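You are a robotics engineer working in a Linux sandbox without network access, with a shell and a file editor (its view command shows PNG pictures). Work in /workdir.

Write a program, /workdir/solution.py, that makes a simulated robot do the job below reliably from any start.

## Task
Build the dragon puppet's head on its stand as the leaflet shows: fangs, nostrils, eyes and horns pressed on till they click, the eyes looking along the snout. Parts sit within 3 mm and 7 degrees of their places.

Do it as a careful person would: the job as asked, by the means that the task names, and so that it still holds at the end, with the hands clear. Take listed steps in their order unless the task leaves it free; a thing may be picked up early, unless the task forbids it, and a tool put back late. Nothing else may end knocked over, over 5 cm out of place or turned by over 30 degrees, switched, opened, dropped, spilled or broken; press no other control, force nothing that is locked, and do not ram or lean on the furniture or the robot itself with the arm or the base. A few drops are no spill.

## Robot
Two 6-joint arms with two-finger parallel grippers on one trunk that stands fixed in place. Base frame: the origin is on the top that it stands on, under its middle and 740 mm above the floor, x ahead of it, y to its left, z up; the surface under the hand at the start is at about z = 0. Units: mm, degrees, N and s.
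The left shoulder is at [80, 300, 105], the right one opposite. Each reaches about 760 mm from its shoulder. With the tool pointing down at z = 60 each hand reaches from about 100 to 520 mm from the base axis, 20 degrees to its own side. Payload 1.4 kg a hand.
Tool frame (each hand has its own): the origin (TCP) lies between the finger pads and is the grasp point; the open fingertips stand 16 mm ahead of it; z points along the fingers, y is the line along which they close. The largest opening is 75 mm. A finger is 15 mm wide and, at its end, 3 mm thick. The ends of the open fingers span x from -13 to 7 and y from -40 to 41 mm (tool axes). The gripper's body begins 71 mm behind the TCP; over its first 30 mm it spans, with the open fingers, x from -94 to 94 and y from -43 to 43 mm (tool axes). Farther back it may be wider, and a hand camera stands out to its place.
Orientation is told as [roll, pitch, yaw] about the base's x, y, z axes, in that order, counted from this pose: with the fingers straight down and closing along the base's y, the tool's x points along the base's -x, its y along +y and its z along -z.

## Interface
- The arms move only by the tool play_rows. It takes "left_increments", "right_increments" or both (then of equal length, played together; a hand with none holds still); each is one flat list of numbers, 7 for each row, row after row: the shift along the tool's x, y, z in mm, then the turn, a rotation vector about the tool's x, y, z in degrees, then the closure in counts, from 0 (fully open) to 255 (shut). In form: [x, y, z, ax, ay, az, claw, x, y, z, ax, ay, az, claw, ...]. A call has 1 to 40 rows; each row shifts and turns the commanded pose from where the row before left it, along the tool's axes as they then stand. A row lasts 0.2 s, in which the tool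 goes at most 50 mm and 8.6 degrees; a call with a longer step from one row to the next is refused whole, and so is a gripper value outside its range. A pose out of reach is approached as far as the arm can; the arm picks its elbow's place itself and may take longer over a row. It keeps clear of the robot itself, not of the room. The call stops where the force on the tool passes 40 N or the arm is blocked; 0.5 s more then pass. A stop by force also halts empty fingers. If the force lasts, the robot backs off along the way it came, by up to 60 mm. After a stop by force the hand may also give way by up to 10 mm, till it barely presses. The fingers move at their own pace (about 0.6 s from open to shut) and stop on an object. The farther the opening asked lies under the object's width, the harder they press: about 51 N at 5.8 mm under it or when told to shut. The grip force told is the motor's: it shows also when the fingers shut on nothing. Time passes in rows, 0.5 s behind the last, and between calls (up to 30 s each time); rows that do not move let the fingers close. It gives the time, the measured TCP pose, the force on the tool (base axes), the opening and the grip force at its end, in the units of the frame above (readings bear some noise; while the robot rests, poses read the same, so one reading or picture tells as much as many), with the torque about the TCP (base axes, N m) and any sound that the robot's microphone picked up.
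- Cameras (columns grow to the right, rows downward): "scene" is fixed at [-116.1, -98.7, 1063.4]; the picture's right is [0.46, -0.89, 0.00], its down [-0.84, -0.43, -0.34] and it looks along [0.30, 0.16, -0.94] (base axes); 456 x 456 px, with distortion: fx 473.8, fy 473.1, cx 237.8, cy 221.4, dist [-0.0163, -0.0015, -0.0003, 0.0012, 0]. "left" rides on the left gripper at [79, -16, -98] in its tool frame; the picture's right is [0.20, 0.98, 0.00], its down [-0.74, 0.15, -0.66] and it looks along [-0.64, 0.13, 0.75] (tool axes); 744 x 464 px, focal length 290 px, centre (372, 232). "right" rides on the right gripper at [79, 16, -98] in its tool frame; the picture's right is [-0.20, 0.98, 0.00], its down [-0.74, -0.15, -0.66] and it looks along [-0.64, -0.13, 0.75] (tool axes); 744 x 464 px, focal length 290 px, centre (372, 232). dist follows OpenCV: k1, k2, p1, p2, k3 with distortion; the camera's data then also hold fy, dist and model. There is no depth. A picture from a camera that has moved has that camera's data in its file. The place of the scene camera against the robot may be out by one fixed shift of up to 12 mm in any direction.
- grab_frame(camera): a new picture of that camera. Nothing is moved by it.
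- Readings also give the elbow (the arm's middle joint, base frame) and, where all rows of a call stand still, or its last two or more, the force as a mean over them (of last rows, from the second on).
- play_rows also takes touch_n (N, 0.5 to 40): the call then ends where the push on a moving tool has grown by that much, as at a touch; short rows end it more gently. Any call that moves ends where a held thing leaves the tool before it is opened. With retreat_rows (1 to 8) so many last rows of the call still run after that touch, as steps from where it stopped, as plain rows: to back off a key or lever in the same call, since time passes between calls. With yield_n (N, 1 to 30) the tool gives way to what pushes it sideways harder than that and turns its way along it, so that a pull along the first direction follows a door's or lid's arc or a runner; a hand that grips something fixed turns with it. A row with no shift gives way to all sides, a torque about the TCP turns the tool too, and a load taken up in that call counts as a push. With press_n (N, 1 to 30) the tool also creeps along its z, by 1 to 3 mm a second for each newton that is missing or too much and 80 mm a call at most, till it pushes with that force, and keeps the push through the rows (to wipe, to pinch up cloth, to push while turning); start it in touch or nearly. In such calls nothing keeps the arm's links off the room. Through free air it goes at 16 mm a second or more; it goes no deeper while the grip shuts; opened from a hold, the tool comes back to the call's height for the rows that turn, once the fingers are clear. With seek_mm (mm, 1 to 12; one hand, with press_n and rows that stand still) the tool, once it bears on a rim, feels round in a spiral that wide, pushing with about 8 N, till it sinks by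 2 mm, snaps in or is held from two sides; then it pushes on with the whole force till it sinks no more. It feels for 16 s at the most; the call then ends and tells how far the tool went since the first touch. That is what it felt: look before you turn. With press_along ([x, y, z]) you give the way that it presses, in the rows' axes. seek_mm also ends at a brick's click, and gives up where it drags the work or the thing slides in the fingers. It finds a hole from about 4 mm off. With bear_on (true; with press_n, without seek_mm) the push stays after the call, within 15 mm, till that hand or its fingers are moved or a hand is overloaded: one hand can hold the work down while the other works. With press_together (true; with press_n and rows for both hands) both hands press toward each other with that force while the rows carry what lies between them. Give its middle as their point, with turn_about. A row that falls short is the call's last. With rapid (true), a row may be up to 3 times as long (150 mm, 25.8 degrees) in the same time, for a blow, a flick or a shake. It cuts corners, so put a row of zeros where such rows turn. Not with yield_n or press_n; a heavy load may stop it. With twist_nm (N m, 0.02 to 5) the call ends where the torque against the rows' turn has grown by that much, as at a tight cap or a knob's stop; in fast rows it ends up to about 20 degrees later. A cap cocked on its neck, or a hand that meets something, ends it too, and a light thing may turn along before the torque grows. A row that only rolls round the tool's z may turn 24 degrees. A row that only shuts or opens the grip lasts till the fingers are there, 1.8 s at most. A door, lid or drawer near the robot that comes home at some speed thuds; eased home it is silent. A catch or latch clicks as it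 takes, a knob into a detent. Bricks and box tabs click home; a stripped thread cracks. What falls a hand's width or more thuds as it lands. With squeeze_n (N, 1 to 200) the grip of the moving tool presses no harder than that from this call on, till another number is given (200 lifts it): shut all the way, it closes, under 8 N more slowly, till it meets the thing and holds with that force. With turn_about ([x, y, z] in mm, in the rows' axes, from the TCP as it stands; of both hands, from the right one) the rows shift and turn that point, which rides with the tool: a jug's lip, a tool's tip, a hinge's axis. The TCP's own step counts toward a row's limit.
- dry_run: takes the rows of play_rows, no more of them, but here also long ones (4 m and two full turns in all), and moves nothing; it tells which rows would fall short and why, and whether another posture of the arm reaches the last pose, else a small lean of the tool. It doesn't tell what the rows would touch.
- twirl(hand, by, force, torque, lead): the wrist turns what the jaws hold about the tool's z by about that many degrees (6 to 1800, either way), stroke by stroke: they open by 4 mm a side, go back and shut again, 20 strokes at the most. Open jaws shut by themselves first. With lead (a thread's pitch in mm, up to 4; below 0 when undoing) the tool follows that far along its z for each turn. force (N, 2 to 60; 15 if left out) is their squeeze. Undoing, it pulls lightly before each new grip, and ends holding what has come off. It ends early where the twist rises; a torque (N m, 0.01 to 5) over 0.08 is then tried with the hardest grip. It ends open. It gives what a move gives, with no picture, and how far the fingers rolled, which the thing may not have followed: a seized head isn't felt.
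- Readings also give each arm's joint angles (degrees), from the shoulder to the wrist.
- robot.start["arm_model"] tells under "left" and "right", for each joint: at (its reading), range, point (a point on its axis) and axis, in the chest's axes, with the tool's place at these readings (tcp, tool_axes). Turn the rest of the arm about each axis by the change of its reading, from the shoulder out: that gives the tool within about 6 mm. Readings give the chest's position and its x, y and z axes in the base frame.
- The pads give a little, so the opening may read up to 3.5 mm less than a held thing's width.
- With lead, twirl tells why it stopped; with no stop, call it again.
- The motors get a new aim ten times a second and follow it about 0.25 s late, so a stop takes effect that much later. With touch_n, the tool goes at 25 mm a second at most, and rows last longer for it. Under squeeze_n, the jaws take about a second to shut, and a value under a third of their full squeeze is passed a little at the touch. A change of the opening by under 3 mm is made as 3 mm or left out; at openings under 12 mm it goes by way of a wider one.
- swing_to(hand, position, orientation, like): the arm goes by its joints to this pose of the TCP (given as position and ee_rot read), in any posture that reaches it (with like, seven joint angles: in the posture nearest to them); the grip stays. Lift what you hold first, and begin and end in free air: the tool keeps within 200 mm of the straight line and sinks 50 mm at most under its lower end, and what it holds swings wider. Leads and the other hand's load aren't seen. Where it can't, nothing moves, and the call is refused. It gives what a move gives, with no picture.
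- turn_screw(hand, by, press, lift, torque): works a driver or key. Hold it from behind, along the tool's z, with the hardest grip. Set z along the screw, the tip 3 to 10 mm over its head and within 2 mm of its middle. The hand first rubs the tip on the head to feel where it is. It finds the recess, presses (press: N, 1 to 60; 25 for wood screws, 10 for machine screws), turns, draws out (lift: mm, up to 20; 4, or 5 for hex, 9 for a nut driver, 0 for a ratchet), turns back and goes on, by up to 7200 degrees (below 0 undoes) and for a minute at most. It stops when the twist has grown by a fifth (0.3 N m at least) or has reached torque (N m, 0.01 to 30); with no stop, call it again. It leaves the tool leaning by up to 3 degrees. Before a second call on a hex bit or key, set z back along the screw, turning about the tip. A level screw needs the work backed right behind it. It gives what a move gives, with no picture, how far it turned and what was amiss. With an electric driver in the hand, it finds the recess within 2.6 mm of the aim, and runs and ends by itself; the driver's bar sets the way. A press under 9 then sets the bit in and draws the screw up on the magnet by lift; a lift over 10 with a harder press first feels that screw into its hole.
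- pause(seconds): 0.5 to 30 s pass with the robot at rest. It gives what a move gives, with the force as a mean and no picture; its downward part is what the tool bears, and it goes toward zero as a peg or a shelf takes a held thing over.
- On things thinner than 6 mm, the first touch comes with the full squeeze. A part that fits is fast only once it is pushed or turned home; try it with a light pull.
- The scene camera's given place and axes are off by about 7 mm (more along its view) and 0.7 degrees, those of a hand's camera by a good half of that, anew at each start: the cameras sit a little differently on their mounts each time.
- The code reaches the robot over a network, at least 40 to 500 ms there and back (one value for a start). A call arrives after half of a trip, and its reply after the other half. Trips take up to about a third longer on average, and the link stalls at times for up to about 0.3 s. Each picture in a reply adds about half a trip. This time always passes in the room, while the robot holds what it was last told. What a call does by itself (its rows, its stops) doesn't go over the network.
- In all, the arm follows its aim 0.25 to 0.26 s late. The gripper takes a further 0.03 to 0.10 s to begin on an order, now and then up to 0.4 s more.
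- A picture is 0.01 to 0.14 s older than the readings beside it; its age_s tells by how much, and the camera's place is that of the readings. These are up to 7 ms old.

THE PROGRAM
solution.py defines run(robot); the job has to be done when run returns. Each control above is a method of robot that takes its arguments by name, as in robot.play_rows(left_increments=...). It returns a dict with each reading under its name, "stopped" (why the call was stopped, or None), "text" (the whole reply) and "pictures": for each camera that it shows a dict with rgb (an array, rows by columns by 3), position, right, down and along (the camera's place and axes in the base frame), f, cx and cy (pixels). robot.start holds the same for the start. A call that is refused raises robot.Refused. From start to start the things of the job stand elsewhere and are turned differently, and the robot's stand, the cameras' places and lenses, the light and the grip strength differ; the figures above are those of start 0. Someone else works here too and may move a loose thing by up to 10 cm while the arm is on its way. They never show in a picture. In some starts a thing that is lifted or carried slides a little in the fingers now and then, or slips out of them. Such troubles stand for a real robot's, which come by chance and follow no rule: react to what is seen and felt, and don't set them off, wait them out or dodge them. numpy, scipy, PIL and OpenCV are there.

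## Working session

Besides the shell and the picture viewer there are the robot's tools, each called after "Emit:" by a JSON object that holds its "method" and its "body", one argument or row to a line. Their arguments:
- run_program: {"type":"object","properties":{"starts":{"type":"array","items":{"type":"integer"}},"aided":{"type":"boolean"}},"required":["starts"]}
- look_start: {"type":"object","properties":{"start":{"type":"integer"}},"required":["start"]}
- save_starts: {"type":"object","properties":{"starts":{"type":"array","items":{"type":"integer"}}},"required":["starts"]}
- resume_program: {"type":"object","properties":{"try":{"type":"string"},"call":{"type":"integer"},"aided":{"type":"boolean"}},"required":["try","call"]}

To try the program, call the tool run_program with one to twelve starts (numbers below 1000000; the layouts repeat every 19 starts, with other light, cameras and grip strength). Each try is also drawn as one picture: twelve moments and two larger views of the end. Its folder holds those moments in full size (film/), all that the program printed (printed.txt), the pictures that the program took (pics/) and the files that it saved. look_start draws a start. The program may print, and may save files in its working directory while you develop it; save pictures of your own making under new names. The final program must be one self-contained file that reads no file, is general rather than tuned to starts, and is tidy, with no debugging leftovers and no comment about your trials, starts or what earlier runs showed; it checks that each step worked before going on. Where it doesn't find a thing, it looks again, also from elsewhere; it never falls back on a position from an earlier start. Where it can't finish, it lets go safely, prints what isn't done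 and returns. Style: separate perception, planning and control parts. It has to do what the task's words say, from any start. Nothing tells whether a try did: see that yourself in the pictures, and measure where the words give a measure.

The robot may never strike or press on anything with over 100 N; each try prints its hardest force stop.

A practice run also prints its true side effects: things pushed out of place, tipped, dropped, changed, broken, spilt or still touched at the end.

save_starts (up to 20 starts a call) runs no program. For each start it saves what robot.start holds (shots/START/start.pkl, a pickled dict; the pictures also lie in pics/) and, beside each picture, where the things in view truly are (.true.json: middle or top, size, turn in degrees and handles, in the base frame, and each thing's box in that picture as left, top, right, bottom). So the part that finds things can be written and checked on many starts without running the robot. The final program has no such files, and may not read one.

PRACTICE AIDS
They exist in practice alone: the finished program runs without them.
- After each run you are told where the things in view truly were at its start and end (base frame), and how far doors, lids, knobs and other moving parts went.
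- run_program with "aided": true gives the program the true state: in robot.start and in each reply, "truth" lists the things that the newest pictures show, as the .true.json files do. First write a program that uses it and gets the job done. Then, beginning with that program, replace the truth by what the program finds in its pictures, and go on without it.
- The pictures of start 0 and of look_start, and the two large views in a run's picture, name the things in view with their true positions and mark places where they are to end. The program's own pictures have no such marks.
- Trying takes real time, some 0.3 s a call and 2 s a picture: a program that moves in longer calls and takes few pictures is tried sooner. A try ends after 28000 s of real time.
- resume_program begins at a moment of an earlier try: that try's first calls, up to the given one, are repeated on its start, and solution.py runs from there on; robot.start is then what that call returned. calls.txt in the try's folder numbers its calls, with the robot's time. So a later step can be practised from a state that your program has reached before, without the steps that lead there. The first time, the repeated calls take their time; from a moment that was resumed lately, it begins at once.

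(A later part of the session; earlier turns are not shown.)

Emit:
{"method": "run_program", "body": {
  "starts": [1,2,5,9,15,17]
}}

```text
start 1: the program ran to its end; ended at 114 s after 49 calls; force stops 0; side effects: none; picture: runs/009_start1/film.png
truly, at the start (base frame, mm): lower jaw middle [345.0, 272.0, 28.0], turned -90.0 degrees; red tongue middle [205.0, 277.0, 14.0], turned 124.0 degrees; dragon skull middle [478.0, 359.0, 38.0], turned -61.0 degrees; yellow locking pin middle [177.0, -183.0, 11.0], turned 95.0 degrees; orange snout crest middle [410.0, -245.0, 31.0], turned -90.0 degrees; red neck frill middle [465.0, -295.0, 48.0], turned -90.0 degrees; purple ear middle [410.0, -320.0, 36.0], turned -90.0 degrees; purple ear middle [410.0, -370.0, 36.0], turned -90.0 degrees; white fang middle [281.0, -52.0, 15.0], turned 24.0 degrees; white fang middle [255.0, -61.0, 15.0], turned -7.0 degrees; white fang middle [234.0, 195.0, 15.0], turned 72.0 degrees; white fang middle [192.0, -68.0, 8.0], turned -120.0 degrees; lime nostril middle [338.0, -341.0, 15.0], turned -139.0 degrees; round eye middle [208.0, -396.0, 22.0], turned -155.0 degrees; yellow horn middle [333.0, -464.0, 6.0], turned 127.0 degrees; lime nostril middle [133.0, -231.0, 6.0], turned -41.0 degrees
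truly, at the end (base frame, mm): lower jaw middle [345.0, 272.0, 28.0], turned -90.0 degrees; red tongue middle [205.0, 277.0, 14.0], turned 124.0 degrees; dragon skull middle [478.0, 359.0, 38.0], turned -61.0 degrees; yellow locking pin middle [177.0, -183.0, 11.0], turned 95.0 degrees; orange snout crest middle [410.0, -245.0, 31.0], turned -90.0 degrees; red neck frill middle [465.0, -295.0, 48.0], turned -90.0 degrees; purple ear middle [410.0, -320.0, 36.0], turned -90.0 degrees; purple ear middle [410.0, -370.0, 36.0], turned -90.0 degrees; white fang middle [281.0, -52.0, 15.0], turned 24.0 degrees; white fang middle [255.0, -61.0, 15.0], turned -7.0 degrees; white fang middle [234.0, 195.0, 15.0], turned 72.0 degrees; white fang middle [192.0, -68.0, 8.0], turned -120.0 degrees; lime nostril middle [338.0, -341.0, 15.0], turned -139.0 degrees; round eye middle [208.0, -396.0, 22.0], turned -155.0 degrees; yellow horn middle [333.0, -464.0, 6.0], turned 127.0 degrees; lime nostril middle [133.0, -231.0, 6.0], turned -41.0 degrees
cpu 1.5705540020000002 22 [341.87708743  -6.04252855   9.00024538]

start 2: the program crashed; ended at 11 s after 3 calls; force stops 0; side effects: none; picture: runs/009_start2/film.png
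truly, at the start (base frame, mm): lower jaw middle [345.0, 472.0, 28.0], turned -90.0 degrees; red tongue middle [216.0, 524.0, 14.0], turned 165.0 degrees; dragon skull middle [440.0, 479.0, 44.0], turned -90.0 degrees; yellow locking pin middle [298.0, 55.0, 15.0], turned 4.0 degrees; orange snout crest middle [410.0, -45.0, 31.0], turned -90.0 degrees; red neck frill middle [465.0, -95.0, 48.0], turned -90.0 degrees; purple ear middle [410.0, -120.0, 36.0], turned -90.0 degrees; purple ear middle [410.0, -170.0, 36.0], turned -90.0 degrees; white fang middle [188.0, 443.0, 6.0], turned 30.0 degrees; white fang middle [275.0, 457.0, 15.0], turned 83.0 degrees; white fang middle [215.0, 96.0, 15.0], turned -24.0 degrees; lime nostril middle [298.0, -140.0, 15.0], turned -81.0 degrees; round eye middle [211.0, -283.0, 12.0], turned 159.0 degrees; yellow horn middle [155.0, -26.0, 6.0], turned -178.0 degrees; lime nostril middle [345.0, -37.0, 15.0], turned 94.0 degrees; round eye middle [102.0, -82.0, 13.0], turned 31.0 degrees
truly, at the end (base frame, mm): lower jaw middle [345.0, 472.0, 28.0], turned -90.0 degrees; red tongue middle [216.0, 524.0, 14.0], turned 165.0 degrees; dragon skull middle [440.0, 479.0, 44.0], turned -90.0 degrees; yellow locking pin middle [298.0, 55.0, 15.0], turned 4.0 degrees; purple ear middle [410.0, -170.0, 36.0], turned -90.0 degrees; white fang middle [188.0, 443.0, 6.0], turned 30.0 degrees; white fang middle [246.0, 101.0, 15.0], turned 23.0 degrees; white fang middle [215.0, 96.0, 15.0], turned -24.0 degrees; round eye middle [211.0, -283.0, 12.0], turned 159.0 degrees
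Traceback (most recent call last):
  File "solution.py", line 1328, in run
    try: b.survey()
         ~~~~~~~~^^
  File "solution.py", line 1300, in survey
    world.mat = find_mat(world.scene_view(self.rig.picture("scene")))
                ~~~~~~~~^^^^^^^^^^^^^^^^^^^^^^^^^^^^^^^^^^^^^^^^^^^^^
  File "solution.py", line 908, in find_mat
    raise Trouble("the mat is not in sight")
<run_path>.Trouble: the mat is not in sight

During handling of the above exception, another exception occurred:

Traceback (most recent call last):
  File "solution.py", line 1330, in run
    print('cpu',time.process_time()-t,len(shots),b.world.mat.pose()[:3,3])
                                                 ^^^^^^^^^^^^^^^^
AttributeError: 'NoneType' object has no attribute 'pose'

start 5: the program ran to its end; ended at 104 s after 49 calls; force stops 0; side effects: none; picture: runs/009_start5/film.png
truly, at the start (base frame, mm): lower jaw middle [345.0, 372.0, 28.0], turned -90.0 degrees; red tongue middle [255.0, 425.0, 14.0], turned -90.0 degrees; dragon skull middle [515.0, 319.0, 34.0], turned 91.0 degrees; yellow locking pin middle [290.0, 19.0, 15.0], turned -157.0 degrees; orange snout crest middle [410.0, -145.0, 31.0], turned -90.0 degrees; red neck frill middle [465.0, -195.0, 48.0], turned -90.0 degrees; purple ear middle [410.0, -220.0, 36.0], turned -90.0 degrees; purple ear middle [410.0, -270.0, 36.0], turned -90.0 degrees; white fang middle [209.0, 333.0, 15.0], turned -39.0 degrees; white fang middle [183.0, -36.0, 6.0], turned -90.0 degrees; white fang middle [290.0, 404.0, 15.0], turned -67.0 degrees; white fang middle [250.0, 32.0, 15.0], turned 57.0 degrees; lime nostril middle [261.0, -279.0, 15.0], turned 7.0 degrees; round eye middle [380.0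, -262.0, 22.0], turned -23.0 degrees; yellow horn middle [141.0, -178.0, 6.0], turned 172.0 degrees; lime nostril middle [241.0, -240.0, 15.0], turned 94.0 degrees
truly, at the end (base frame, mm): lower jaw middle [345.0, 372.0, 28.0], turned -90.0 degrees; red tongue middle [255.0, 425.0, 14.0], turned -90.0 degrees; dragon skull middle [515.0, 319.0, 34.0], turned 91.0 degrees; yellow locking pin middle [290.0, 19.0, 15.0], turned -157.0 degrees; orange snout crest middle [410.0, -145.0, 31.0], turned -90.0 degrees; red neck frill middle [465.0, -195.0, 48.0], turned -90.0 degrees; purple ear middle [410.0, -220.0, 36.0], turned -90.0 degrees; purple ear middle [410.0, -270.0, 36.0], turned -90.0 degrees; white fang middle [209.0, 333.0, 15.0], turned -39.0 degrees; white fang middle [183.0, -36.0, 6.0], turned -90.0 degrees; white fang middle [290.0, 404.0, 15.0], turned -67.0 degrees; white fang middle [250.0, 32.0, 15.0], turned 57.0 degrees; lime nostril middle [261.0, -279.0, 15.0], turned 7.0 degrees; round eye middle [380.0, -262.0, 22.0], turned -23.0 degrees; yellow horn middle [141.0, -178.0, 6.0], turned 172.0 degrees; lime nostril middle [241.0, -240.0, 15.0], turned 94.0 degrees
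cpu 1.500298634 22 [340.87197302  85.0580922    9.00018845]

start 9: the program ran to its end; ended at 104 s after 49 calls; force stops 0; side effects: none; picture: runs/009_start9/film.png
truly, at the start (base frame, mm): lower jaw middle [345.0, 372.0, 28.0], turned -90.0 degrees; red tongue middle [207.0, 401.0, 14.0], turned 114.0 degrees; dragon skull middle [440.0, 379.0, 44.0], turned -90.0 degrees; yellow locking pin middle [271.0, 35.0, 15.0], turned -117.0 degrees; orange snout crest middle [410.0, -145.0, 31.0], turned -90.0 degrees; red neck frill middle [465.0, -195.0, 48.0], turned -90.0 degrees; purple ear middle [410.0, -220.0, 36.0], turned -90.0 degrees; purple ear middle [410.0, -270.0, 36.0], turned -90.0 degrees; white fang middle [260.0, 321.0, 15.0], turned -43.0 degrees; white fang middle [161.0, 37.0, 6.0], turned 138.0 degrees; white fang middle [207.0, 292.0, 15.0], turned -58.0 degrees; lime nostril middle [187.0, -89.0, 6.0], turned 81.0 degrees; round eye middle [350.0, -142.0, 22.0], turned 43.0 degrees; yellow horn middle [303.0, -140.0, 15.0], turned -17.0 degrees; lime nostril middle [352.0, -255.0, 15.0], turned 10.0 degrees; round eye middle [138.0, -195.0, 11.0], turned -80.0 degrees
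truly, at the end (base frame, mm): lower jaw middle [345.0, 372.0, 28.0], turned -90.0 degrees; red tongue middle [207.0, 401.0, 14.0], turned 114.0 degrees; dragon skull middle [440.0, 379.0, 44.0], turned -90.0 degrees; yellow locking pin middle [271.0, 35.0, 15.0], turned -117.0 degrees; orange snout crest middle [410.0, -145.0, 31.0], turned -90.0 degrees; red neck frill middle [465.0, -195.0, 48.0], turned -90.0 degrees; purple ear middle [410.0, -220.0, 36.0], turned -90.0 degrees; purple ear middle [410.0, -270.0, 36.0], turned -90.0 degrees; white fang middle [260.0, 321.0, 15.0], turned -43.0 degrees; white fang middle [161.0, 37.0, 6.0], turned 138.0 degrees; white fang middle [281.0, 365.0, 15.0], turned 40.0 degrees; white fang middle [207.0, 292.0, 15.0], turned -58.0 degrees; lime nostril middle [187.0, -89.0, 6.0], turned 81.0 degrees; round eye middle [350.0, -142.0, 22.0], turned 43.0 degrees; yellow horn middle [303.0, -140.0, 15.0], turned -17.0 degrees; lime nostril middle [352.0, -255.0, 15.0], turned 10.0 degrees
cpu 1.5171843420000002 22 [370.40290937  84.90403327   9.00026603]

start 15: the program crashed; ended at 4 s after 1 calls; force stops 1, the hardest at 45 N; side effects: none; picture: runs/009_start15/film.png
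truly, at the start (base frame, mm): lower jaw middle [368.0, 229.0, 28.0], turned -81.0 degrees; red tongue middle [255.0, 225.0, 14.0], turned -90.0 degrees; dragon skull middle [475.0, 182.0, 43.0], turned 83.0 degrees; yellow locking pin middle [269.0, -289.0, 15.0], turned 156.0 degrees; orange snout crest middle [410.0, -345.0, 31.0], turned -90.0 degrees; red neck frill middle [465.0, -395.0, 48.0], turned -90.0 degrees; purple ear middle [410.0, -420.0, 36.0], turned -90.0 degrees; purple ear middle [410.0, -470.0, 36.0], turned -90.0 degrees; white fang middle [224.0, 93.0, 15.0], turned 30.0 degrees; white fang middle [289.0, 152.0, 15.0], turned -29.0 degrees; white fang middle [193.0, -197.0, 6.0], turned -70.0 degrees; white fang middle [218.0, -160.0, 15.0], turned 80.0 degrees; lime nostril middle [202.0, -485.0, 15.0], turned -162.0 degrees; round eye middle [206.0, -286.0, 22.0], turned -54.0 degrees; yellow horn middle [386.0, -506.0, 15.0], turned -23.0 degrees; round eye middle [188.0, -380.0, 13.0], turned -180.0 degrees
truly, at the end (base frame, mm): lower jaw middle [368.0, 229.0, 28.0], turned -81.0 degrees; red tongue middle [255.0, 225.0, 14.0], turned -90.0 degrees; dragon skull middle [475.0, 182.0, 43.0], turned 83.0 degrees; yellow locking pin middle [269.0, -289.0, 15.0], turned 156.0 degrees; orange snout crest middle [410.0, -345.0, 31.0], turned -90.0 degrees; red neck frill middle [465.0, -395.0, 48.0], turned -90.0 degrees; purple ear middle [410.0, -420.0, 36.0], turned -90.0 degrees; purple ear middle [410.0, -470.0, 36.0], turned -90.0 degrees; white fang middle [224.0, 93.0, 15.0], turned 30.0 degrees; white fang middle [289.0, 152.0, 15.0], turned -29.0 degrees; white fang middle [193.0, -197.0, 6.0], turned -70.0 degrees; white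 fang middle [218.0, -160.0, 15.0], turned 80.0 degrees; lime nostril middle [202.0, -485.0, 15.0], turned -162.0 degrees; round eye middle [206.0, -286.0, 22.0], turned -54.0 degrees; yellow horn middle [386.0, -506.0, 15.0], turned -23.0 degrees; round eye middle [188.0, -380.0, 13.0], turned -180.0 degrees
Traceback (most recent call last):
  File "solution.py", line 1328, in run
    try: b.survey()
         ~~~~~~~~^^
  File "solution.py", line 1299, in survey
    arm.follow([arm.joints, raised, PARKED])
    ~~~~~~~~~~^^^^^^^^^^^^^^^^^^^^^^^^^^^^^^
  File "solution.py", line 1246, in follow
    self.play(np.vstack(aims + [corners[-1]]))
    ~~~~~~~~~^^^^^^^^^^^^^^^^^^^^^^^^^^^^^^^^^
  File "solution.py", line 1226, in play
    raise Trouble(f"the {self.side} arm was stopped: {reply['stopped'] or 'out of reach'}")
<run_path>.Trouble: the left arm was stopped: stopped in row 19 (left hand): the force on the tool passed its limit at 45 N (the readings are from after the stop); the commanded pose is now the measured one

During handling of the above exception, another exception occurred:

Traceback (most recent call last):
  File "solution.py", line 1330, in run
    print('cpu',time.process_time()-t,len(shots),b.world.mat.pose()[:3,3])
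                                                 ^^^^^^^^^^^^^^^^
AttributeError: 'NoneType' object has no attribute 'pose'

start 17: the program ran to its end; ended at 119 s after 49 calls; force stops 0; side effects: none; picture: runs/009_start17/film.png
truly, at the start (base frame, mm): lower jaw middle [345.0, 372.0, 28.0], turned -90.0 degrees; red tongue middle [255.0, 425.0, 14.0], turned -90.0 degrees; dragon skull middle [453.0, 465.0, 44.0], turned -81.0 degrees; yellow locking pin middle [286.0, -63.0, 15.0], turned -90.0 degrees; orange snout crest middle [410.0, -145.0, 31.0], turned -90.0 degrees; red neck frill middle [465.0, -195.0, 48.0], turned -90.0 degrees; purple ear middle [410.0, -220.0, 36.0], turned -90.0 degrees; purple ear middle [410.0, -270.0, 36.0], turned -90.0 degrees; white fang middle [232.0, 341.0, 15.0], turned -75.0 degrees; white fang middle [206.0, 398.0, 15.0], turned -67.0 degrees; white fang middle [209.0, 33.0, 15.0], turned -54.0 degrees; lime nostril middle [254.0, -294.0, 15.0], turned -163.0 degrees; round eye middle [357.0, -349.0, 13.0], turned 17.0 degrees; yellow horn middle [182.0, -226.0, 10.0], turned -94.0 degrees; lime nostril middle [190.0, -97.0, 8.0], turned 36.0 degrees; round eye middle [343.0, -179.0, 22.0], turned -93.0 degrees
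truly, at the end (base frame, mm): lower jaw middle [345.0, 372.0, 28.0], turned -90.0 degrees; red tongue middle [255.0, 425.0, 14.0], turned -90.0 degrees; dragon skull middle [453.0, 465.0, 44.0], turned -81.0 degrees; yellow locking pin middle [286.0, -63.0, 15.0], turned -90.0 degrees; orange snout crest middle [410.0, -145.0, 31.0], turned -90.0 degrees; red neck frill middle [465.0, -195.0, 48.0], turned -90.0 degrees; purple ear middle [410.0, -220.0, 36.0], turned -90.0 degrees; purple ear middle [410.0, -270.0, 36.0], turned -90.0 degrees; white fang middle [232.0, 341.0, 15.0], turned -75.0 degrees; white fang middle [209.0, 33.0, 15.0], turned -54.0 degrees; lime nostril middle [254.0, -294.0, 15.0], turned -163.0 degrees; round eye middle [357.0, -349.0, 13.0], turned 17.0 degrees; yellow horn middle [182.0, -226.0, 10.0], turned -94.0 degrees; lime nostril middle [190.0, -97.0, 8.0], turned 36.0 degrees; round eye middle [343.0, -179.0, 22.0], turned -93.0 degrees; yellow horn middle [369.0, -255.0, 15.0], turned -48.0 degrees
cpu 1.497130446 22 [367.20732636  83.49040265   9.00038414]
```

```bash
ls /workdir/runs
```

```text
002_start1
003_start0
004_start0
005_start0
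006_start0
007_start0
008_start0
009_start1
009_start15
009_start17
009_start2
009_start5
009_start9
```

```bash
cd /workdir && ls && wc -l src/*.py && ls runs runs/009_start2 runs/009_start15
```

```text
an1.py
an2.py
an3.py
build.sh
col0.py
dev.py
devlog.py
fit1.py
fit2.py
fit3.py
gen.py
gen2.py
kin.py
lib0.py
main0.py
mont.py
ortho.py
pfit.py
pics
pkit.py
runs
sfm1.py
sfm2.py
shots
sim0.py
solution.py
src
start0
t1.py
t2.py
t3.py
t4.py
tail_survey.py
tmp
v.py
  204 src/a_geometry.py
  136 src/b_solids.py
  133 src/c_kit.py
  375 src/d_fitting.py
  116 src/e_world.py
  198 src/f_space.py
   92 src/h_control.py
   58 src/i_job.py
 1312 total
runs:
002_start1
003_start0
004_start0
005_start0
006_start0
007_start0
008_start0
009_start1
009_start15
009_start17
009_start2
009_start5
009_start9

runs/009_start15:
calls.txt
film
film.png
pics
printed.txt
solution.py

runs/009_start2:
calls.txt
film
film.png
pics
printed.txt
solution.py
```

```bash
cd /workdir && cat src/a_geometry.py src/b_solids.py src/c_kit.py
```

```text
"""Builds the dragon puppet's head on its stand with two arms.

Parts of the program, in order: geometry and kinematics, the kit's shapes,
perception, planning, control, and the job itself. Units are mm, degrees, N.
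"""
import functools
import itertools
import math
import time

import cv2
import numpy as np
from scipy.optimize import least_squares
from scipy.spatial import ConvexHull, cKDTree
from scipy.spatial.transform import Rotation

# ======================================================================
# Geometry and kinematics
# ======================================================================

X, Y, Z = np.eye(3)
SIDES = ("left", "right")
SIGN = {"left": 1, "right": -1}
OTHER = {"left": "right", "right": "left"}
TOOL_DOWN = np.diag([-1.0, 1.0, -1.0])

ARM_BASE = np.array([60.0, 300.0, 105.0])
SHOULDER, UPPER_ARM, FOREARM, WRIST, HAND, TCP_OFFSET = 20.0, 264.0, 252.25, 74.0, 166.3, 44.0
ELBOW_BEND = 13.77
JOINT_LOW = np.array([-100.0, -88.0, 24.0, -88.0, 10.0, -118.0])
JOINT_HIGH = np.array([100.0, 118.0, 175.0, 88.0, 170.0, 118.0])


class Trouble(Exception):
    """A step did not come off and has to be tried anew or given up."""


def unit(v):
    v = np.asarray(v, float)
    return v / np.maximum(np.linalg.norm(v, axis=-1, keepdims=True), 1e-12)


def norm(v):
    return np.linalg.norm(v, axis=-1)


def turn(vector):
    """Rotation matrix of a rotation vector in degrees."""
    return cv2.Rodrigues(np.radians(np.asarray(vector, float)))[0]


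def turn_vector(rotation):
    return Rotation.from_matrix(rotation[..., :3, :3]).as_rotvec(degrees=True)


def angle_between(a, b):
    return math.degrees(math.acos(np.clip(unit(a) @ unit(b), -1, 1)))


def turn_onto(a, b):
    """Smallest rotation that takes direction a to direction b."""
    axis = np.cross(a, b)
    if norm(axis) < 1e-9:
        axis = np.cross(a, X if abs(unit(a)[0]) < 0.9 else Y)
    return turn(unit(axis) * angle_between(a, b))


def pose(rotation=None, position=(0, 0, 0)):
    out = np.eye(4)
    if rotation is not None:
        out[:3, :3] = rotation
    out[:3, 3] = position
    return out


def shifted(frame, shift):
    return pose(frame[:3, :3], frame[:3, 3] + shift)


def turned_about(frame, rotation, point):
    return pose(rotation @ frame[:3, :3], point + rotation @ (frame[:3, 3] - point))


def inverse(frame):
    return pose(frame[:3, :3].T, -frame[:3, :3].T @ frame[:3, 3])


def apply(frame, points):
    return np.asarray(points, float) @ frame[:3, :3].T + frame[:3, 3]


def blend(a, b, share):
    rotation = a[:3, :3] @ turn(turn_vector(a[:3, :3].T @ b[:3, :3]) * share)
    return pose(rotation, a[:3, 3] + (b[:3, 3] - a[:3, 3]) * share)


def gap(a, b):
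    """Distance and angle between two poses."""
    return norm(a[:3, 3] - b[:3, 3]), norm(turn_vector(a[:3, :3].T @ b[:3, :3]))


def arm_base(side):
    return ARM_BASE * [1, SIGN[side], 1]


def forward(side, joints):
    """Tool poses, and points and axes of the six joints, for joint angles of shape (..., 6)."""
    s = SIGN[side]
    q = np.radians(joints)[..., None]
    heading = -s * q[..., 0, :]
    out = np.cos(heading) * X + np.sin(heading) * Y
    across = np.cos(heading) * Y - np.sin(heading) * X

    def leaning(angle):
        return np.sin(angle) * out + np.cos(angle) * Z

    pitch = q[..., 1, :] + q[..., 2, :] + q[..., 3, :]
    base = arm_base(side) + 0 * out
    shoulder = base + SHOULDER * out
    elbow = shoulder + UPPER_ARM * leaning(q[..., 1, :])
    wrist = elbow + FOREARM * leaning(q[..., 1, :] + q[..., 2, :] - math.radians(ELBOW_BEND))
    hand = wrist + WRIST * leaning(pitch)
    swing, roll = s * (q[..., 4, :] - math.pi / 2), -s * q[..., 5, :]
    hinge = leaning(pitch + math.pi / 2)
    z = np.cos(swing) * leaning(pitch) + np.sin(swing) * across
    sideways = np.cos(swing) * across - np.sin(swing) * leaning(pitch)
    x = np.cos(roll) * hinge + np.sin(roll) * sideways
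    y = np.cos(roll) * sideways - np.sin(roll) * hinge
    tool = np.zeros(out.shape[:-1] + (4, 4))
    tool[..., :3, :] = np.stack([x, y, z, hand + HAND * z + TCP_OFFSET * x], -1)
    tool[..., 3, 3] = 1
    points = np.stack([base, shoulder, elbow, wrist, hand, hand], -2)
    axes = np.stack([-s * Z + 0 * out, across, across, across, -s * hinge, -s * z], -2)
    return tool, points, axes


def backward(side, tool):
    """Joint angles for tool poses of shape (..., 4, 4); out of reach, the elbow comes out straight."""
    s = SIGN[side]
    x, z = tool[..., :3, 0], tool[..., :3, 2]
    hand = tool[..., :3, 3] - HAND * z - TCP_OFFSET * x - arm_base(side)
    heading = np.arctan2(hand[..., 1], hand[..., 0])
    cos, sin = np.cos(heading), np.sin(heading)
    z_out, z_across = z[..., 0] * cos + z[..., 1] * sin, z[..., 1] * cos - z[..., 0] * sin
    x_out, x_across = x[..., 0] * cos + x[..., 1] * sin, x[..., 1] * cos - x[..., 0] * sin
    swing = np.arcsin(np.clip(z_across, -1, 1))
    pitch = np.arctan2(z_out, z[..., 2]) % (2 * math.pi)
    x_along = x_out * np.sin(pitch) + x[..., 2] * np.cos(pitch)
    roll = np.arctan2(np.cos(swing) * x_across - np.sin(swing) * x_along,
                      x_out * np.cos(pitch) - x[..., 2] * np.sin(pitch))
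    reach = np.hypot(hand[..., 0], hand[..., 1]) - SHOULDER - WRIST * np.sin(pitch)
    height = hand[..., 2] - WRIST * np.cos(pitch)
    bend = np.arccos(np.clip((reach ** 2 + height ** 2 - UPPER_ARM ** 2 - FOREARM ** 2)
                             / (2 * UPPER_ARM * FOREARM), -1, 1))
    shoulder = np.arctan2(reach, height) - np.arctan2(FOREARM * np.sin(bend), UPPER_ARM + FOREARM * np.cos(bend))
    elbow = bend + math.radians(ELBOW_BEND)
    return np.degrees(np.stack([-s * heading, shoulder, elbow, pitch - shoulder - elbow,
                                math.pi / 2 + s * swing, -s * roll], -1))


def joint_margin(joints):
    return np.minimum(joints - JOINT_LOW, JOINT_HIGH - joints).min(-1)


def joint_torques(side, joints, point, force):
    """Torques (N m) that a force at a point of the tool puts on the joints."""
    _, points, axes = forward(side, joints)
    lever = np.asarray(point)[..., None, :] - points
    return (np.cross(lever, np.asarray(force)[..., None, :]) * axes).sum(-1) / 1000


def weight_torques(side, joints):
    """Torques (N m) of the arm's own weight."""
    tool, points, axes = forward(side, joints)
    _, shoulder, elbow, wrist, hand, _ = np.moveaxis(points, -2, 0)
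    camera = tool[..., :3, 3] + tool[..., :3, :3] @ [79.0, 0.0, -98.0]
    masses = ((1.0, (shoulder + 2 * elbow) / 3, 2), (1.0, (elbow + 2 * wrist) / 3, 3), (0.4, hand, 4),
              (0.7, hand + 70 * tool[..., :3, 2], 6), (0.08, camera, 6))
    total = 0
    for mass, centre, joints_before in masses:
        torque = (np.cross(centre[..., None, :] - points, -Z) * axes).sum(-1)
        total = total + mass * 9.81e-3 * torque * (np.arange(6) < joints_before)
    return total


def frames_along(z, towards):
    """Rotations with the given z axes whose x axes lie as near as can be to towards."""
    z = unit(z)
    y = unit(np.cross(z, towards))
    return np.stack([np.cross(y, z), y, np.broadcast_to(z, y.shape)], -1)


def poses(rotations, positions):
    out = np.zeros(np.broadcast_shapes(rotations.shape[:-2], np.shape(positions)[:-1]) + (4, 4))
    out[..., :3, :3], out[..., :3, 3], out[..., 3, 3] = rotations, positions, 1
    return out


def moved_by(frames, shifts):
    return poses(frames[..., :3, :3], frames[..., :3, 3] + shifts)


def turns_about(axis, angles):
    return Rotation.from_rotvec(np.asarray(angles, float)[:, None] * axis, degrees=True).as_matrix()


# ======================================================================
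# The kit's shapes
# ======================================================================

class Hull:
    """A convex piece of a thing. Its outline is looked for in pictures if it has a paint."""

    def __init__(self, points, paint=None):
        points = np.asarray(points, float)
        hull = ConvexHull(points)
        self.paint = paint
        self.points = points[hull.vertices]
        self.centre = (self.points.min(0) + self.points.max(0)) / 2
        self.inside = self.points.mean(0)
        self.radius = norm(self.points - self.centre).max()
        self.planes = np.unique(hull.equations.round(4), axis=0)
        face, corner = np.nonzero(hull.neighbors > np.arange(len(hull.neighbors))[:, None])
        first, second = hull.equations[face], hull.equations[hull.neighbors[face, corner]]
        real = (first[:, :3] * second[:, :3]).sum(1) < 1 - 1e-7
        self.faces = first[real], second[real]
        self.ends = tuple(points[hull.simplices[face, (corner + k) % 3]][real] for k in (1, 2))
        self.triangles = points[hull.simplices]
        self.half = np.ptp(self.points, axis=0) / 2
        diagonal = np.abs(self.points - self.centre)[:, :2].sum(1).max()
        self.rounding = min((self.half[:2].sum() - diagonal) / (2 - math.sqrt(2)), self.half[:2].min())

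    def outline(self, eye):
        """The edges that bound the piece as seen from eye, each with a point on its inner side."""
        first, second = (plane[:, :3] @ eye + plane[:, 3] > 0 for plane in self.faces)
        start, end = (points[first != second] for points in self.ends)
        return start, end, np.broadcast_to(self.inside, start.shape)

    def blocks(self, eye, points):
        """Whether the piece lies between eye and each of the points."""
        at_eye = self.planes[:, :3] @ eye + self.planes[:, 3]
        at_point = points @ self.planes[:, :3].T + self.planes[:, 3]
        crossing = at_eye / np.where(np.abs(at_eye - at_point) < 1e-9, 1e-9, at_eye - at_point)
        enter = np.where(at_eye > 0, np.where(at_point < at_eye, crossing, np.inf), 0).max(1)
        leave = np.where((at_eye <= 0) & (at_point > 0), crossing, 1).min(1)
        return enter < leave

    def skin(self, spacing):
        """Points spread over the piece, its corners and edges first."""
        count = int(norm(self.triangles - np.roll(self.triangles, 1, 1)).max() / spacing * 2) + 2
        shares = np.array([(i, j, count - i - j) for i in range(count + 1) for j in range(count + 1 - i)]) / count
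        points = np.einsum("sk,tkd->tsd", shares, self.triangles).reshape(-1, 3)
        points = points[np.argsort(-norm((points - self.centre) / self.half))]
        tree, open_, kept = cKDTree(points), np.ones(len(points), bool), []
        while open_.any():
            kept.append(points[open_.argmax()])
            open_[tree.query_ball_point(kept[-1], 0.8 * spacing)] = False
        return np.array(kept)


class Mark:
    """A line on a flat face, with the given paint on its left as seen from outside."""

    def __init__(self, points, facing, paint, closed=True):
        points = np.asarray(points, float)
        self.paint = paint
        self.facing = unit(facing)
        self.start, self.end = points, np.roll(points, -1, 0)
        if not closed:
            self.start, self.end = self.start[:-1], self.end[:-1]
        self.inside = self.start + unit(np.cross(self.facing, self.end - self.start))

    def outline(self, eye):
        seen = unit(eye - self.start) @ self.facing > 0.17
        return self.start[seen], self.end[seen], self.inside[seen]


def rounded(x0, x1, half_width, back, front=None, inset=0.0):
    """Counter-clockwise outline of a rectangle with rounded corners at its back (x0) and front (x1)."""
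    front = back if front is None else front
    out = []
    for quarter, (radius, sx, sy) in enumerate(((front, 1, 1), (back, -1, 1), (back, -1, -1), (front, 1, -1))):
        r = max(radius - inset, 0.05)
        centre = np.array([(x1 if sx > 0 else x0) - sx * (inset + r), sy * (half_width - inset - r)])
        angles = np.radians(90 * quarter + np.linspace(0, 90, 7))
        out.append(centre + r * np.c_[np.cos(angles), np.sin(angles)])
    return np.vstack(out)


def rectangle(x0, x1, y0, y1):
    return np.array([(x0, y0), (x1, y0), (x1, y1), (x0, y1)], float)


def circle(radius, x=0.0, y=0.0, count=28):
    angles = np.arange(count) * 2 * math.pi / count
    return radius * (1 + 3.3 / count ** 2) * np.c_[np.cos(angles), np.sin(angles)] + [x, y]


def level(outline, z):
    return np.c_[outline, np.full(len(outline), z)]


def block(x0, x1, y0, y1, z0, z1):
    return np.array(list(itertools.product((x0, x1), (y0, y1), (z0, z1))), float)


def slab(x0, x1, half_width, z0, z1, back, front, below, above):
    """Points of a rounded slab whose lower and upper edges have the given fillets."""
    rings = []
    for angle in np.radians([0, 30, 60, 90]):
        rise, inset = 1 - math.sin(angle), 1 - math.cos(angle)
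        rings.append(level(rounded(x0, x1, half_width, back, front, below * inset), z0 + below * rise))
        rings.append(level(rounded(x0, x1, half_width, back, front, above * inset), z1 - above * rise))
    return np.vstack(rings)


def lathe(profile, x=0.0, y=0.0, count=28):
    """Points of a turned piece, from (radius, height) pairs."""
    return np.vstack([level(circle(r, x, y, count), z) for r, z in profile])


def facing_mark(outline, centre, facing, paint):
    """A mark whose flat outline is laid on the face through centre."""
    return Mark(level(outline, 0.0) @ turn_onto(Z, np.asarray(facing, float)).T + centre, facing, paint)


class Shape:
    """Convex pieces and marks in a thing's own axes."""

    def __init__(self, hulls, marks=()):
        self.hulls, self.marks = list(hulls), list(marks)
        self.points = np.vstack([hull.points for hull in self.hulls])
        self.low, self.high = self.points.min(0), self.points.max(0)
        self.centre = (self.low + self.high) / 2
        self.radius = norm(self.points - self.centre).max()

    @functools.cache
    def balls(self, spacing, radius):
        """The surface as a cloud of balls: x, y, z, radius."""
        return level(np.vstack([hull.skin(spacing) for hull in self.hulls]), radius)


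# Paints: redness, blueness, slant of their scatter, its spread along and across, darkest, brightest.
PAINTS = {
    "black": (0.10, -0.08, -45, 0.15, 0.10, 4, 75),
    "blue": (-0.15, 0.25, -60, 0.12, 0.06, 12, 160),
    "green": (-0.38, -0.60, 45, 0.20, 0.10, 15, 255),
    "iris": (0.30, -1.30, 90, 0.40, 0.12, 30, 255),
    "lime": (-0.12, -0.90, 80, 0.30, 0.10, 20, 255),
    "olive": (-0.02, -0.85, 90, 0.25, 0.08, 25, 255),
    "orange": (0.65, -0.80, -50, 0.20, 0.12, 25, 255),
    "peg": (0.26, -0.45, -55, 0.15, 0.10, 30, 255),
    "pink": (0.60, 0.00, 0, 0.15, 0.08, 30, 255),
    "purple": (0.35, 0.60, 60, 0.20, 0.12, 15, 255),
    "red": (1.00, -0.05, 0, 0.30, 0.12, 20, 255),
    "slate": (0.05, -0.03, 0, 0.08, 0.08, 15, 110),
    "steel": (0.05, -0.05, -50, 0.12, 0.06, 40, 255),
    "white": (0.06, -0.10, -55, 0.09, 0.04, 45, 255),
    "wood": (0.26, -0.42, -55, 0.12, 0.06, 30, 255),
    "yellow": (0.20, -1.00, 90, 0.25, 0.10, 20, 255),
}

MAT_TOP, MAT_HALF = 9.0, np.array([146.7, 426.6])
POST_TOP, JAW_FLOOR, JAW_TOP, SNOUT_TOP, SKULL_TOP = 55.3, 18.3, 38.2, 39.0, 57.1
FANG_PEGS = [(x, y) for y in (-16.5, 16.5) for x in (55.6, 95.6)]
TONGUE_PEGS = [(27.7, 0.0), (82.7, 0.0)]
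NOSTRIL_PEGS = [(105.6, -12.5), (105.6, 12.5)]
EYE_PEGS = [(-0.3, -15.0), (-0.3, 15.0)]
HORN_PEGS = [(-39.3, -17.0), (-39.3, 17.0)]


def pegs(places, floor, height):
    profile = [(2.4, floor), (2.4, floor + height - 0.8), (1.8, floor + height)]
    return [Hull(lathe(profile, x, y, 16), "peg") for x, y in places]


def hole(outline, z, paint):
    return Mark(level(outline[::-1], z), Z, paint)


def mirrored(half):
    return half + [(-x, z) for x, z in half[-2::-1]]


def plate(half, paint, cores):
    """An upright 4 mm plate, from one half of its outline and the convex pieces that fill it."""
    x, z = np.array(mirrored(half), float).T
    faces = [Mark(np.c_[-s * x, np.full(len(x), 2.0 * s), z], s * Y, paint, closed=False) for s in (1, -1)]
    return Shape([Hull([(x, y, z) for x, z in mirrored(core) for y in (-2, 2)]) for core in cores], faces)


def stand_shape():
    posts = [Hull(lathe([(13.9, 14.2), (13.9, POST_TOP)], x), "wood") for x in (-60, 60)]
    pins = [Hull(lathe([(3.9, POST_TOP), (3.9, 64), (3.1, 65)], x), "steel") for x in (-60, 60)]
    return Shape([Hull(slab(-99.9, 99.9, 44.9, 0, 14.2, 15.2, 15.2, 2.2, 2.2), "slate")] + posts + pins)


def jaw_shape():
    hulls = [Hull(slab(-120, 119.9, 26.0, 0, JAW_FLOOR, 8.5, 18.2, 3.9, 3.3), "olive"),
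             Hull(slab(-120, 7.6, 25.9, 15.8, JAW_TOP, 5.9, 5.9, 0.3, 0.8), "green")]
    mouth = level(np.roll(rounded(0, 111.7, 22.5, 1, 14.1), -14, 0), JAW_FLOOR)[6:-6]
    marks = [Mark(mouth, Z, "pink", closed=False), hole(rectangle(-111.8, -78.4, -15.3, 15.3), JAW_TOP, "green")]
    marks += [facing_mark(circle(3.2, count=16)[::-1], [-95.2, s * 25.9, 28.2], s * Y, "green") for s in (1, -1)]
    return Shape(hulls + pegs(FANG_PEGS, JAW_FLOOR, 5.6) + pegs(TONGUE_PEGS, JAW_FLOOR, 7.6), marks)


def skull_shape():
    hulls = [Hull(slab(-124.2, 18.4, 28.0, 17.6, SKULL_TOP, 8.5, 8.5, 3.2, 4.4), "green"),
             Hull(slab(0, 123.8, 25.2, 17.2, SNOUT_TOP, 4, 19.1, 2.8, 2.2), "green"),
             Hull([(x, y, z) for x, z in ((14, 39), (28, 39), (16, 56)) for y in (-19, 19)]),
             Hull(block(-116.3, -83.7, -14.9, 14.9, 0, 18), "green")]
    hulls += pegs(NOSTRIL_PEGS, SNOUT_TOP, 7.0) + pegs(EYE_PEGS + HORN_PEGS, SKULL_TOP, 6.8)
    slots = [rectangle(-113.5, -109.1, -18.2, 18.2)] + [rectangle(-84.8, -63.8, y - 2.2, y + 2.2) for y in (-18, 18)]
    marks = [hole(rectangle(31.3, 88.3, -2.1, 2.1), SNOUT_TOP, "green")] + [hole(s, SKULL_TOP, "green") for s in slots]
    return Shape(hulls, marks)


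def eye_shape():
    ball = [(11.9 * math.sin(a), 14.6 - 11.9 * math.cos(a)) for a in np.radians(np.linspace(45, 175, 12))]
    gaze = turn(-15 * Y) @ X
    marks = [facing_mark(circle(7.0), 14.6 * Z + 9.6 * gaze, gaze, "iris"),
             facing_mark(circle(4.1)[::-1], 14.6 * Z + 11.7 * gaze, gaze, "iris")]
    return Shape([Hull(lathe(ball), "white"), Hull(lathe([(9.5, 0), (9.5, 7)]), "white")], marks)


def frill_shape():
    spikes = [((46.3, 58.2)[k % 2] * math.cos(k * math.pi / 14), 13.2 + (46.3, 58.2)[k % 2] * math.sin(k * math.pi / 14))
              for k in range(1, 8)]
    return plate([(17.9, 0), (17.9, 11.8)] + spikes, "red",
                 [[(17, 0), (17, 20), (0, 21)], [(17, 13), (54, 26), (43, 48), (24, 63), (0, 68)]])


def finger_shape(s):
    tip = np.vstack([block(-4.9, 6.6, -0.2 * s, 2.6 * s, 13.7, 13.7), block(-33.4, 6.7, 0.6 * s, 8.2 * s, -18, -18)])
    middle = np.vstack([block(-36, 8.5, -0.5 * s, 10 * s, -16, -16), block(-60, 8.5, -0.5 * s, 20 * s, -41, -41)])
    root = np.vstack([block(-60, 8.5, 0, 20 * s, -41, -41), block(-94, 8.5, -2 * s, 28 * s, -52, -71)])
    return Shape([Hull(tip, "black"), Hull(middle), Hull(root)])


EAR_OUTLINE = [(10, 0), (10, 9), (13.9, 23.9), (9, 37.7), (0, 47.7)]
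SHAPES = {
    "table": Shape([Hull(block(-400, 1000, -1200, 1200, -100, 0))]),
    "mat": Shape([Hull(block(-MAT_HALF[0] - 3, MAT_HALF[0] + 3, -MAT_HALF[1] - 3, MAT_HALF[1] + 3, -9, -0.1))],
                 [Mark(level(rectangle(-MAT_HALF[0], MAT_HALF[0], -MAT_HALF[1], MAT_HALF[1]), 0.0), Z, "blue")]),
    "stand": stand_shape(),
    "rack": Shape([Hull(block(-99.8, 99.8, -42.2, 42.2, 0, 11.9), "wood")]),
    "jaw": jaw_shape(),
    "skull": skull_shape(),
    "tongue": Shape([Hull(slab(-61.7, 61.7, 7.9, 0, 9.1, 2, 7.4, 0.6, 0.6), "red")],
                    [hole(circle(2.7, x, count=16), 9.1, "red") for x in (-48.3, 6.7)]),
    "fang": Shape([Hull(lathe([(6, 0), (6, 9), (4.4, 13.1), (1.2, 17.9)]), "white")]),
    "pin": Shape([Hull(lathe([(7.9, 46.8), (7.9, 61.7), (7.1, 62.5)]), "yellow"),
                  Hull(lathe([(1.5, 0), (2.5, 1.5), (2.5, 46.8)]), "yellow")]),
    "crest": plate([(28, 0), (28, 21.7), (18.7, 32.7), (9.3, 21.7), (0, 37.6)], "orange",
                   [[(27.5, 0), (27.5, 21), (0, 21.5)], [(5, 20), (0, 36)]]),
    "nostril": Shape([Hull(lathe([(7.5, 0), (7.9, 3.8), (7.9, 8.8), (5.9, 12)]), "lime")],
                     [hole(circle(3.7), 12.0, "lime")]),
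    "eye": eye_shape(),
    "ear": plate(EAR_OUTLINE, "purple", [[(0.95 * x, 0.98 * z) for x, z in EAR_OUTLINE]]),
    "horn": Shape([Hull(lathe([(8, 0), (8, 15.6), (5.9, 30.5), (1.5, 51.8)]), "yellow")]),
    "frill": frill_shape(),
}

FINGERS = {s: finger_shape(s) for s in (1, -1)}
PALM = Shape([Hull(block(-94, 7, -44, 44, -88, -68)), Hull(lathe([(30, -150), (30, -88)], -TCP_OFFSET, count=12)),
              Hull(block(-93, -70, -20, 20, -112, -88))])
CAMERA_BOX = {side: Shape([Hull(block(72, 101, y - 14, y + 14, -124, -95)), Hull(block(-15, 75, -17, 17, -126, -112))])
              for side, y in (("left", -16), ("right", 16))}
LINKS = [Shape([Hull(lathe([(radius, -radius), (radius, length + radius)], count=10))])
         for radius, length in ((50, UPPER_ARM), (42, FOREARM), (48, WRIST))]
MAST = Shape([Hull(lathe([(52, 0), (52, 1000)], count=12))])
PEDESTAL = Shape([Hull(lathe([(56, 0), (56, 150)], count=12)), Hull(block(-40, 40, -105, 105, 0, 6))])
FINGERTIP = 15.4
```

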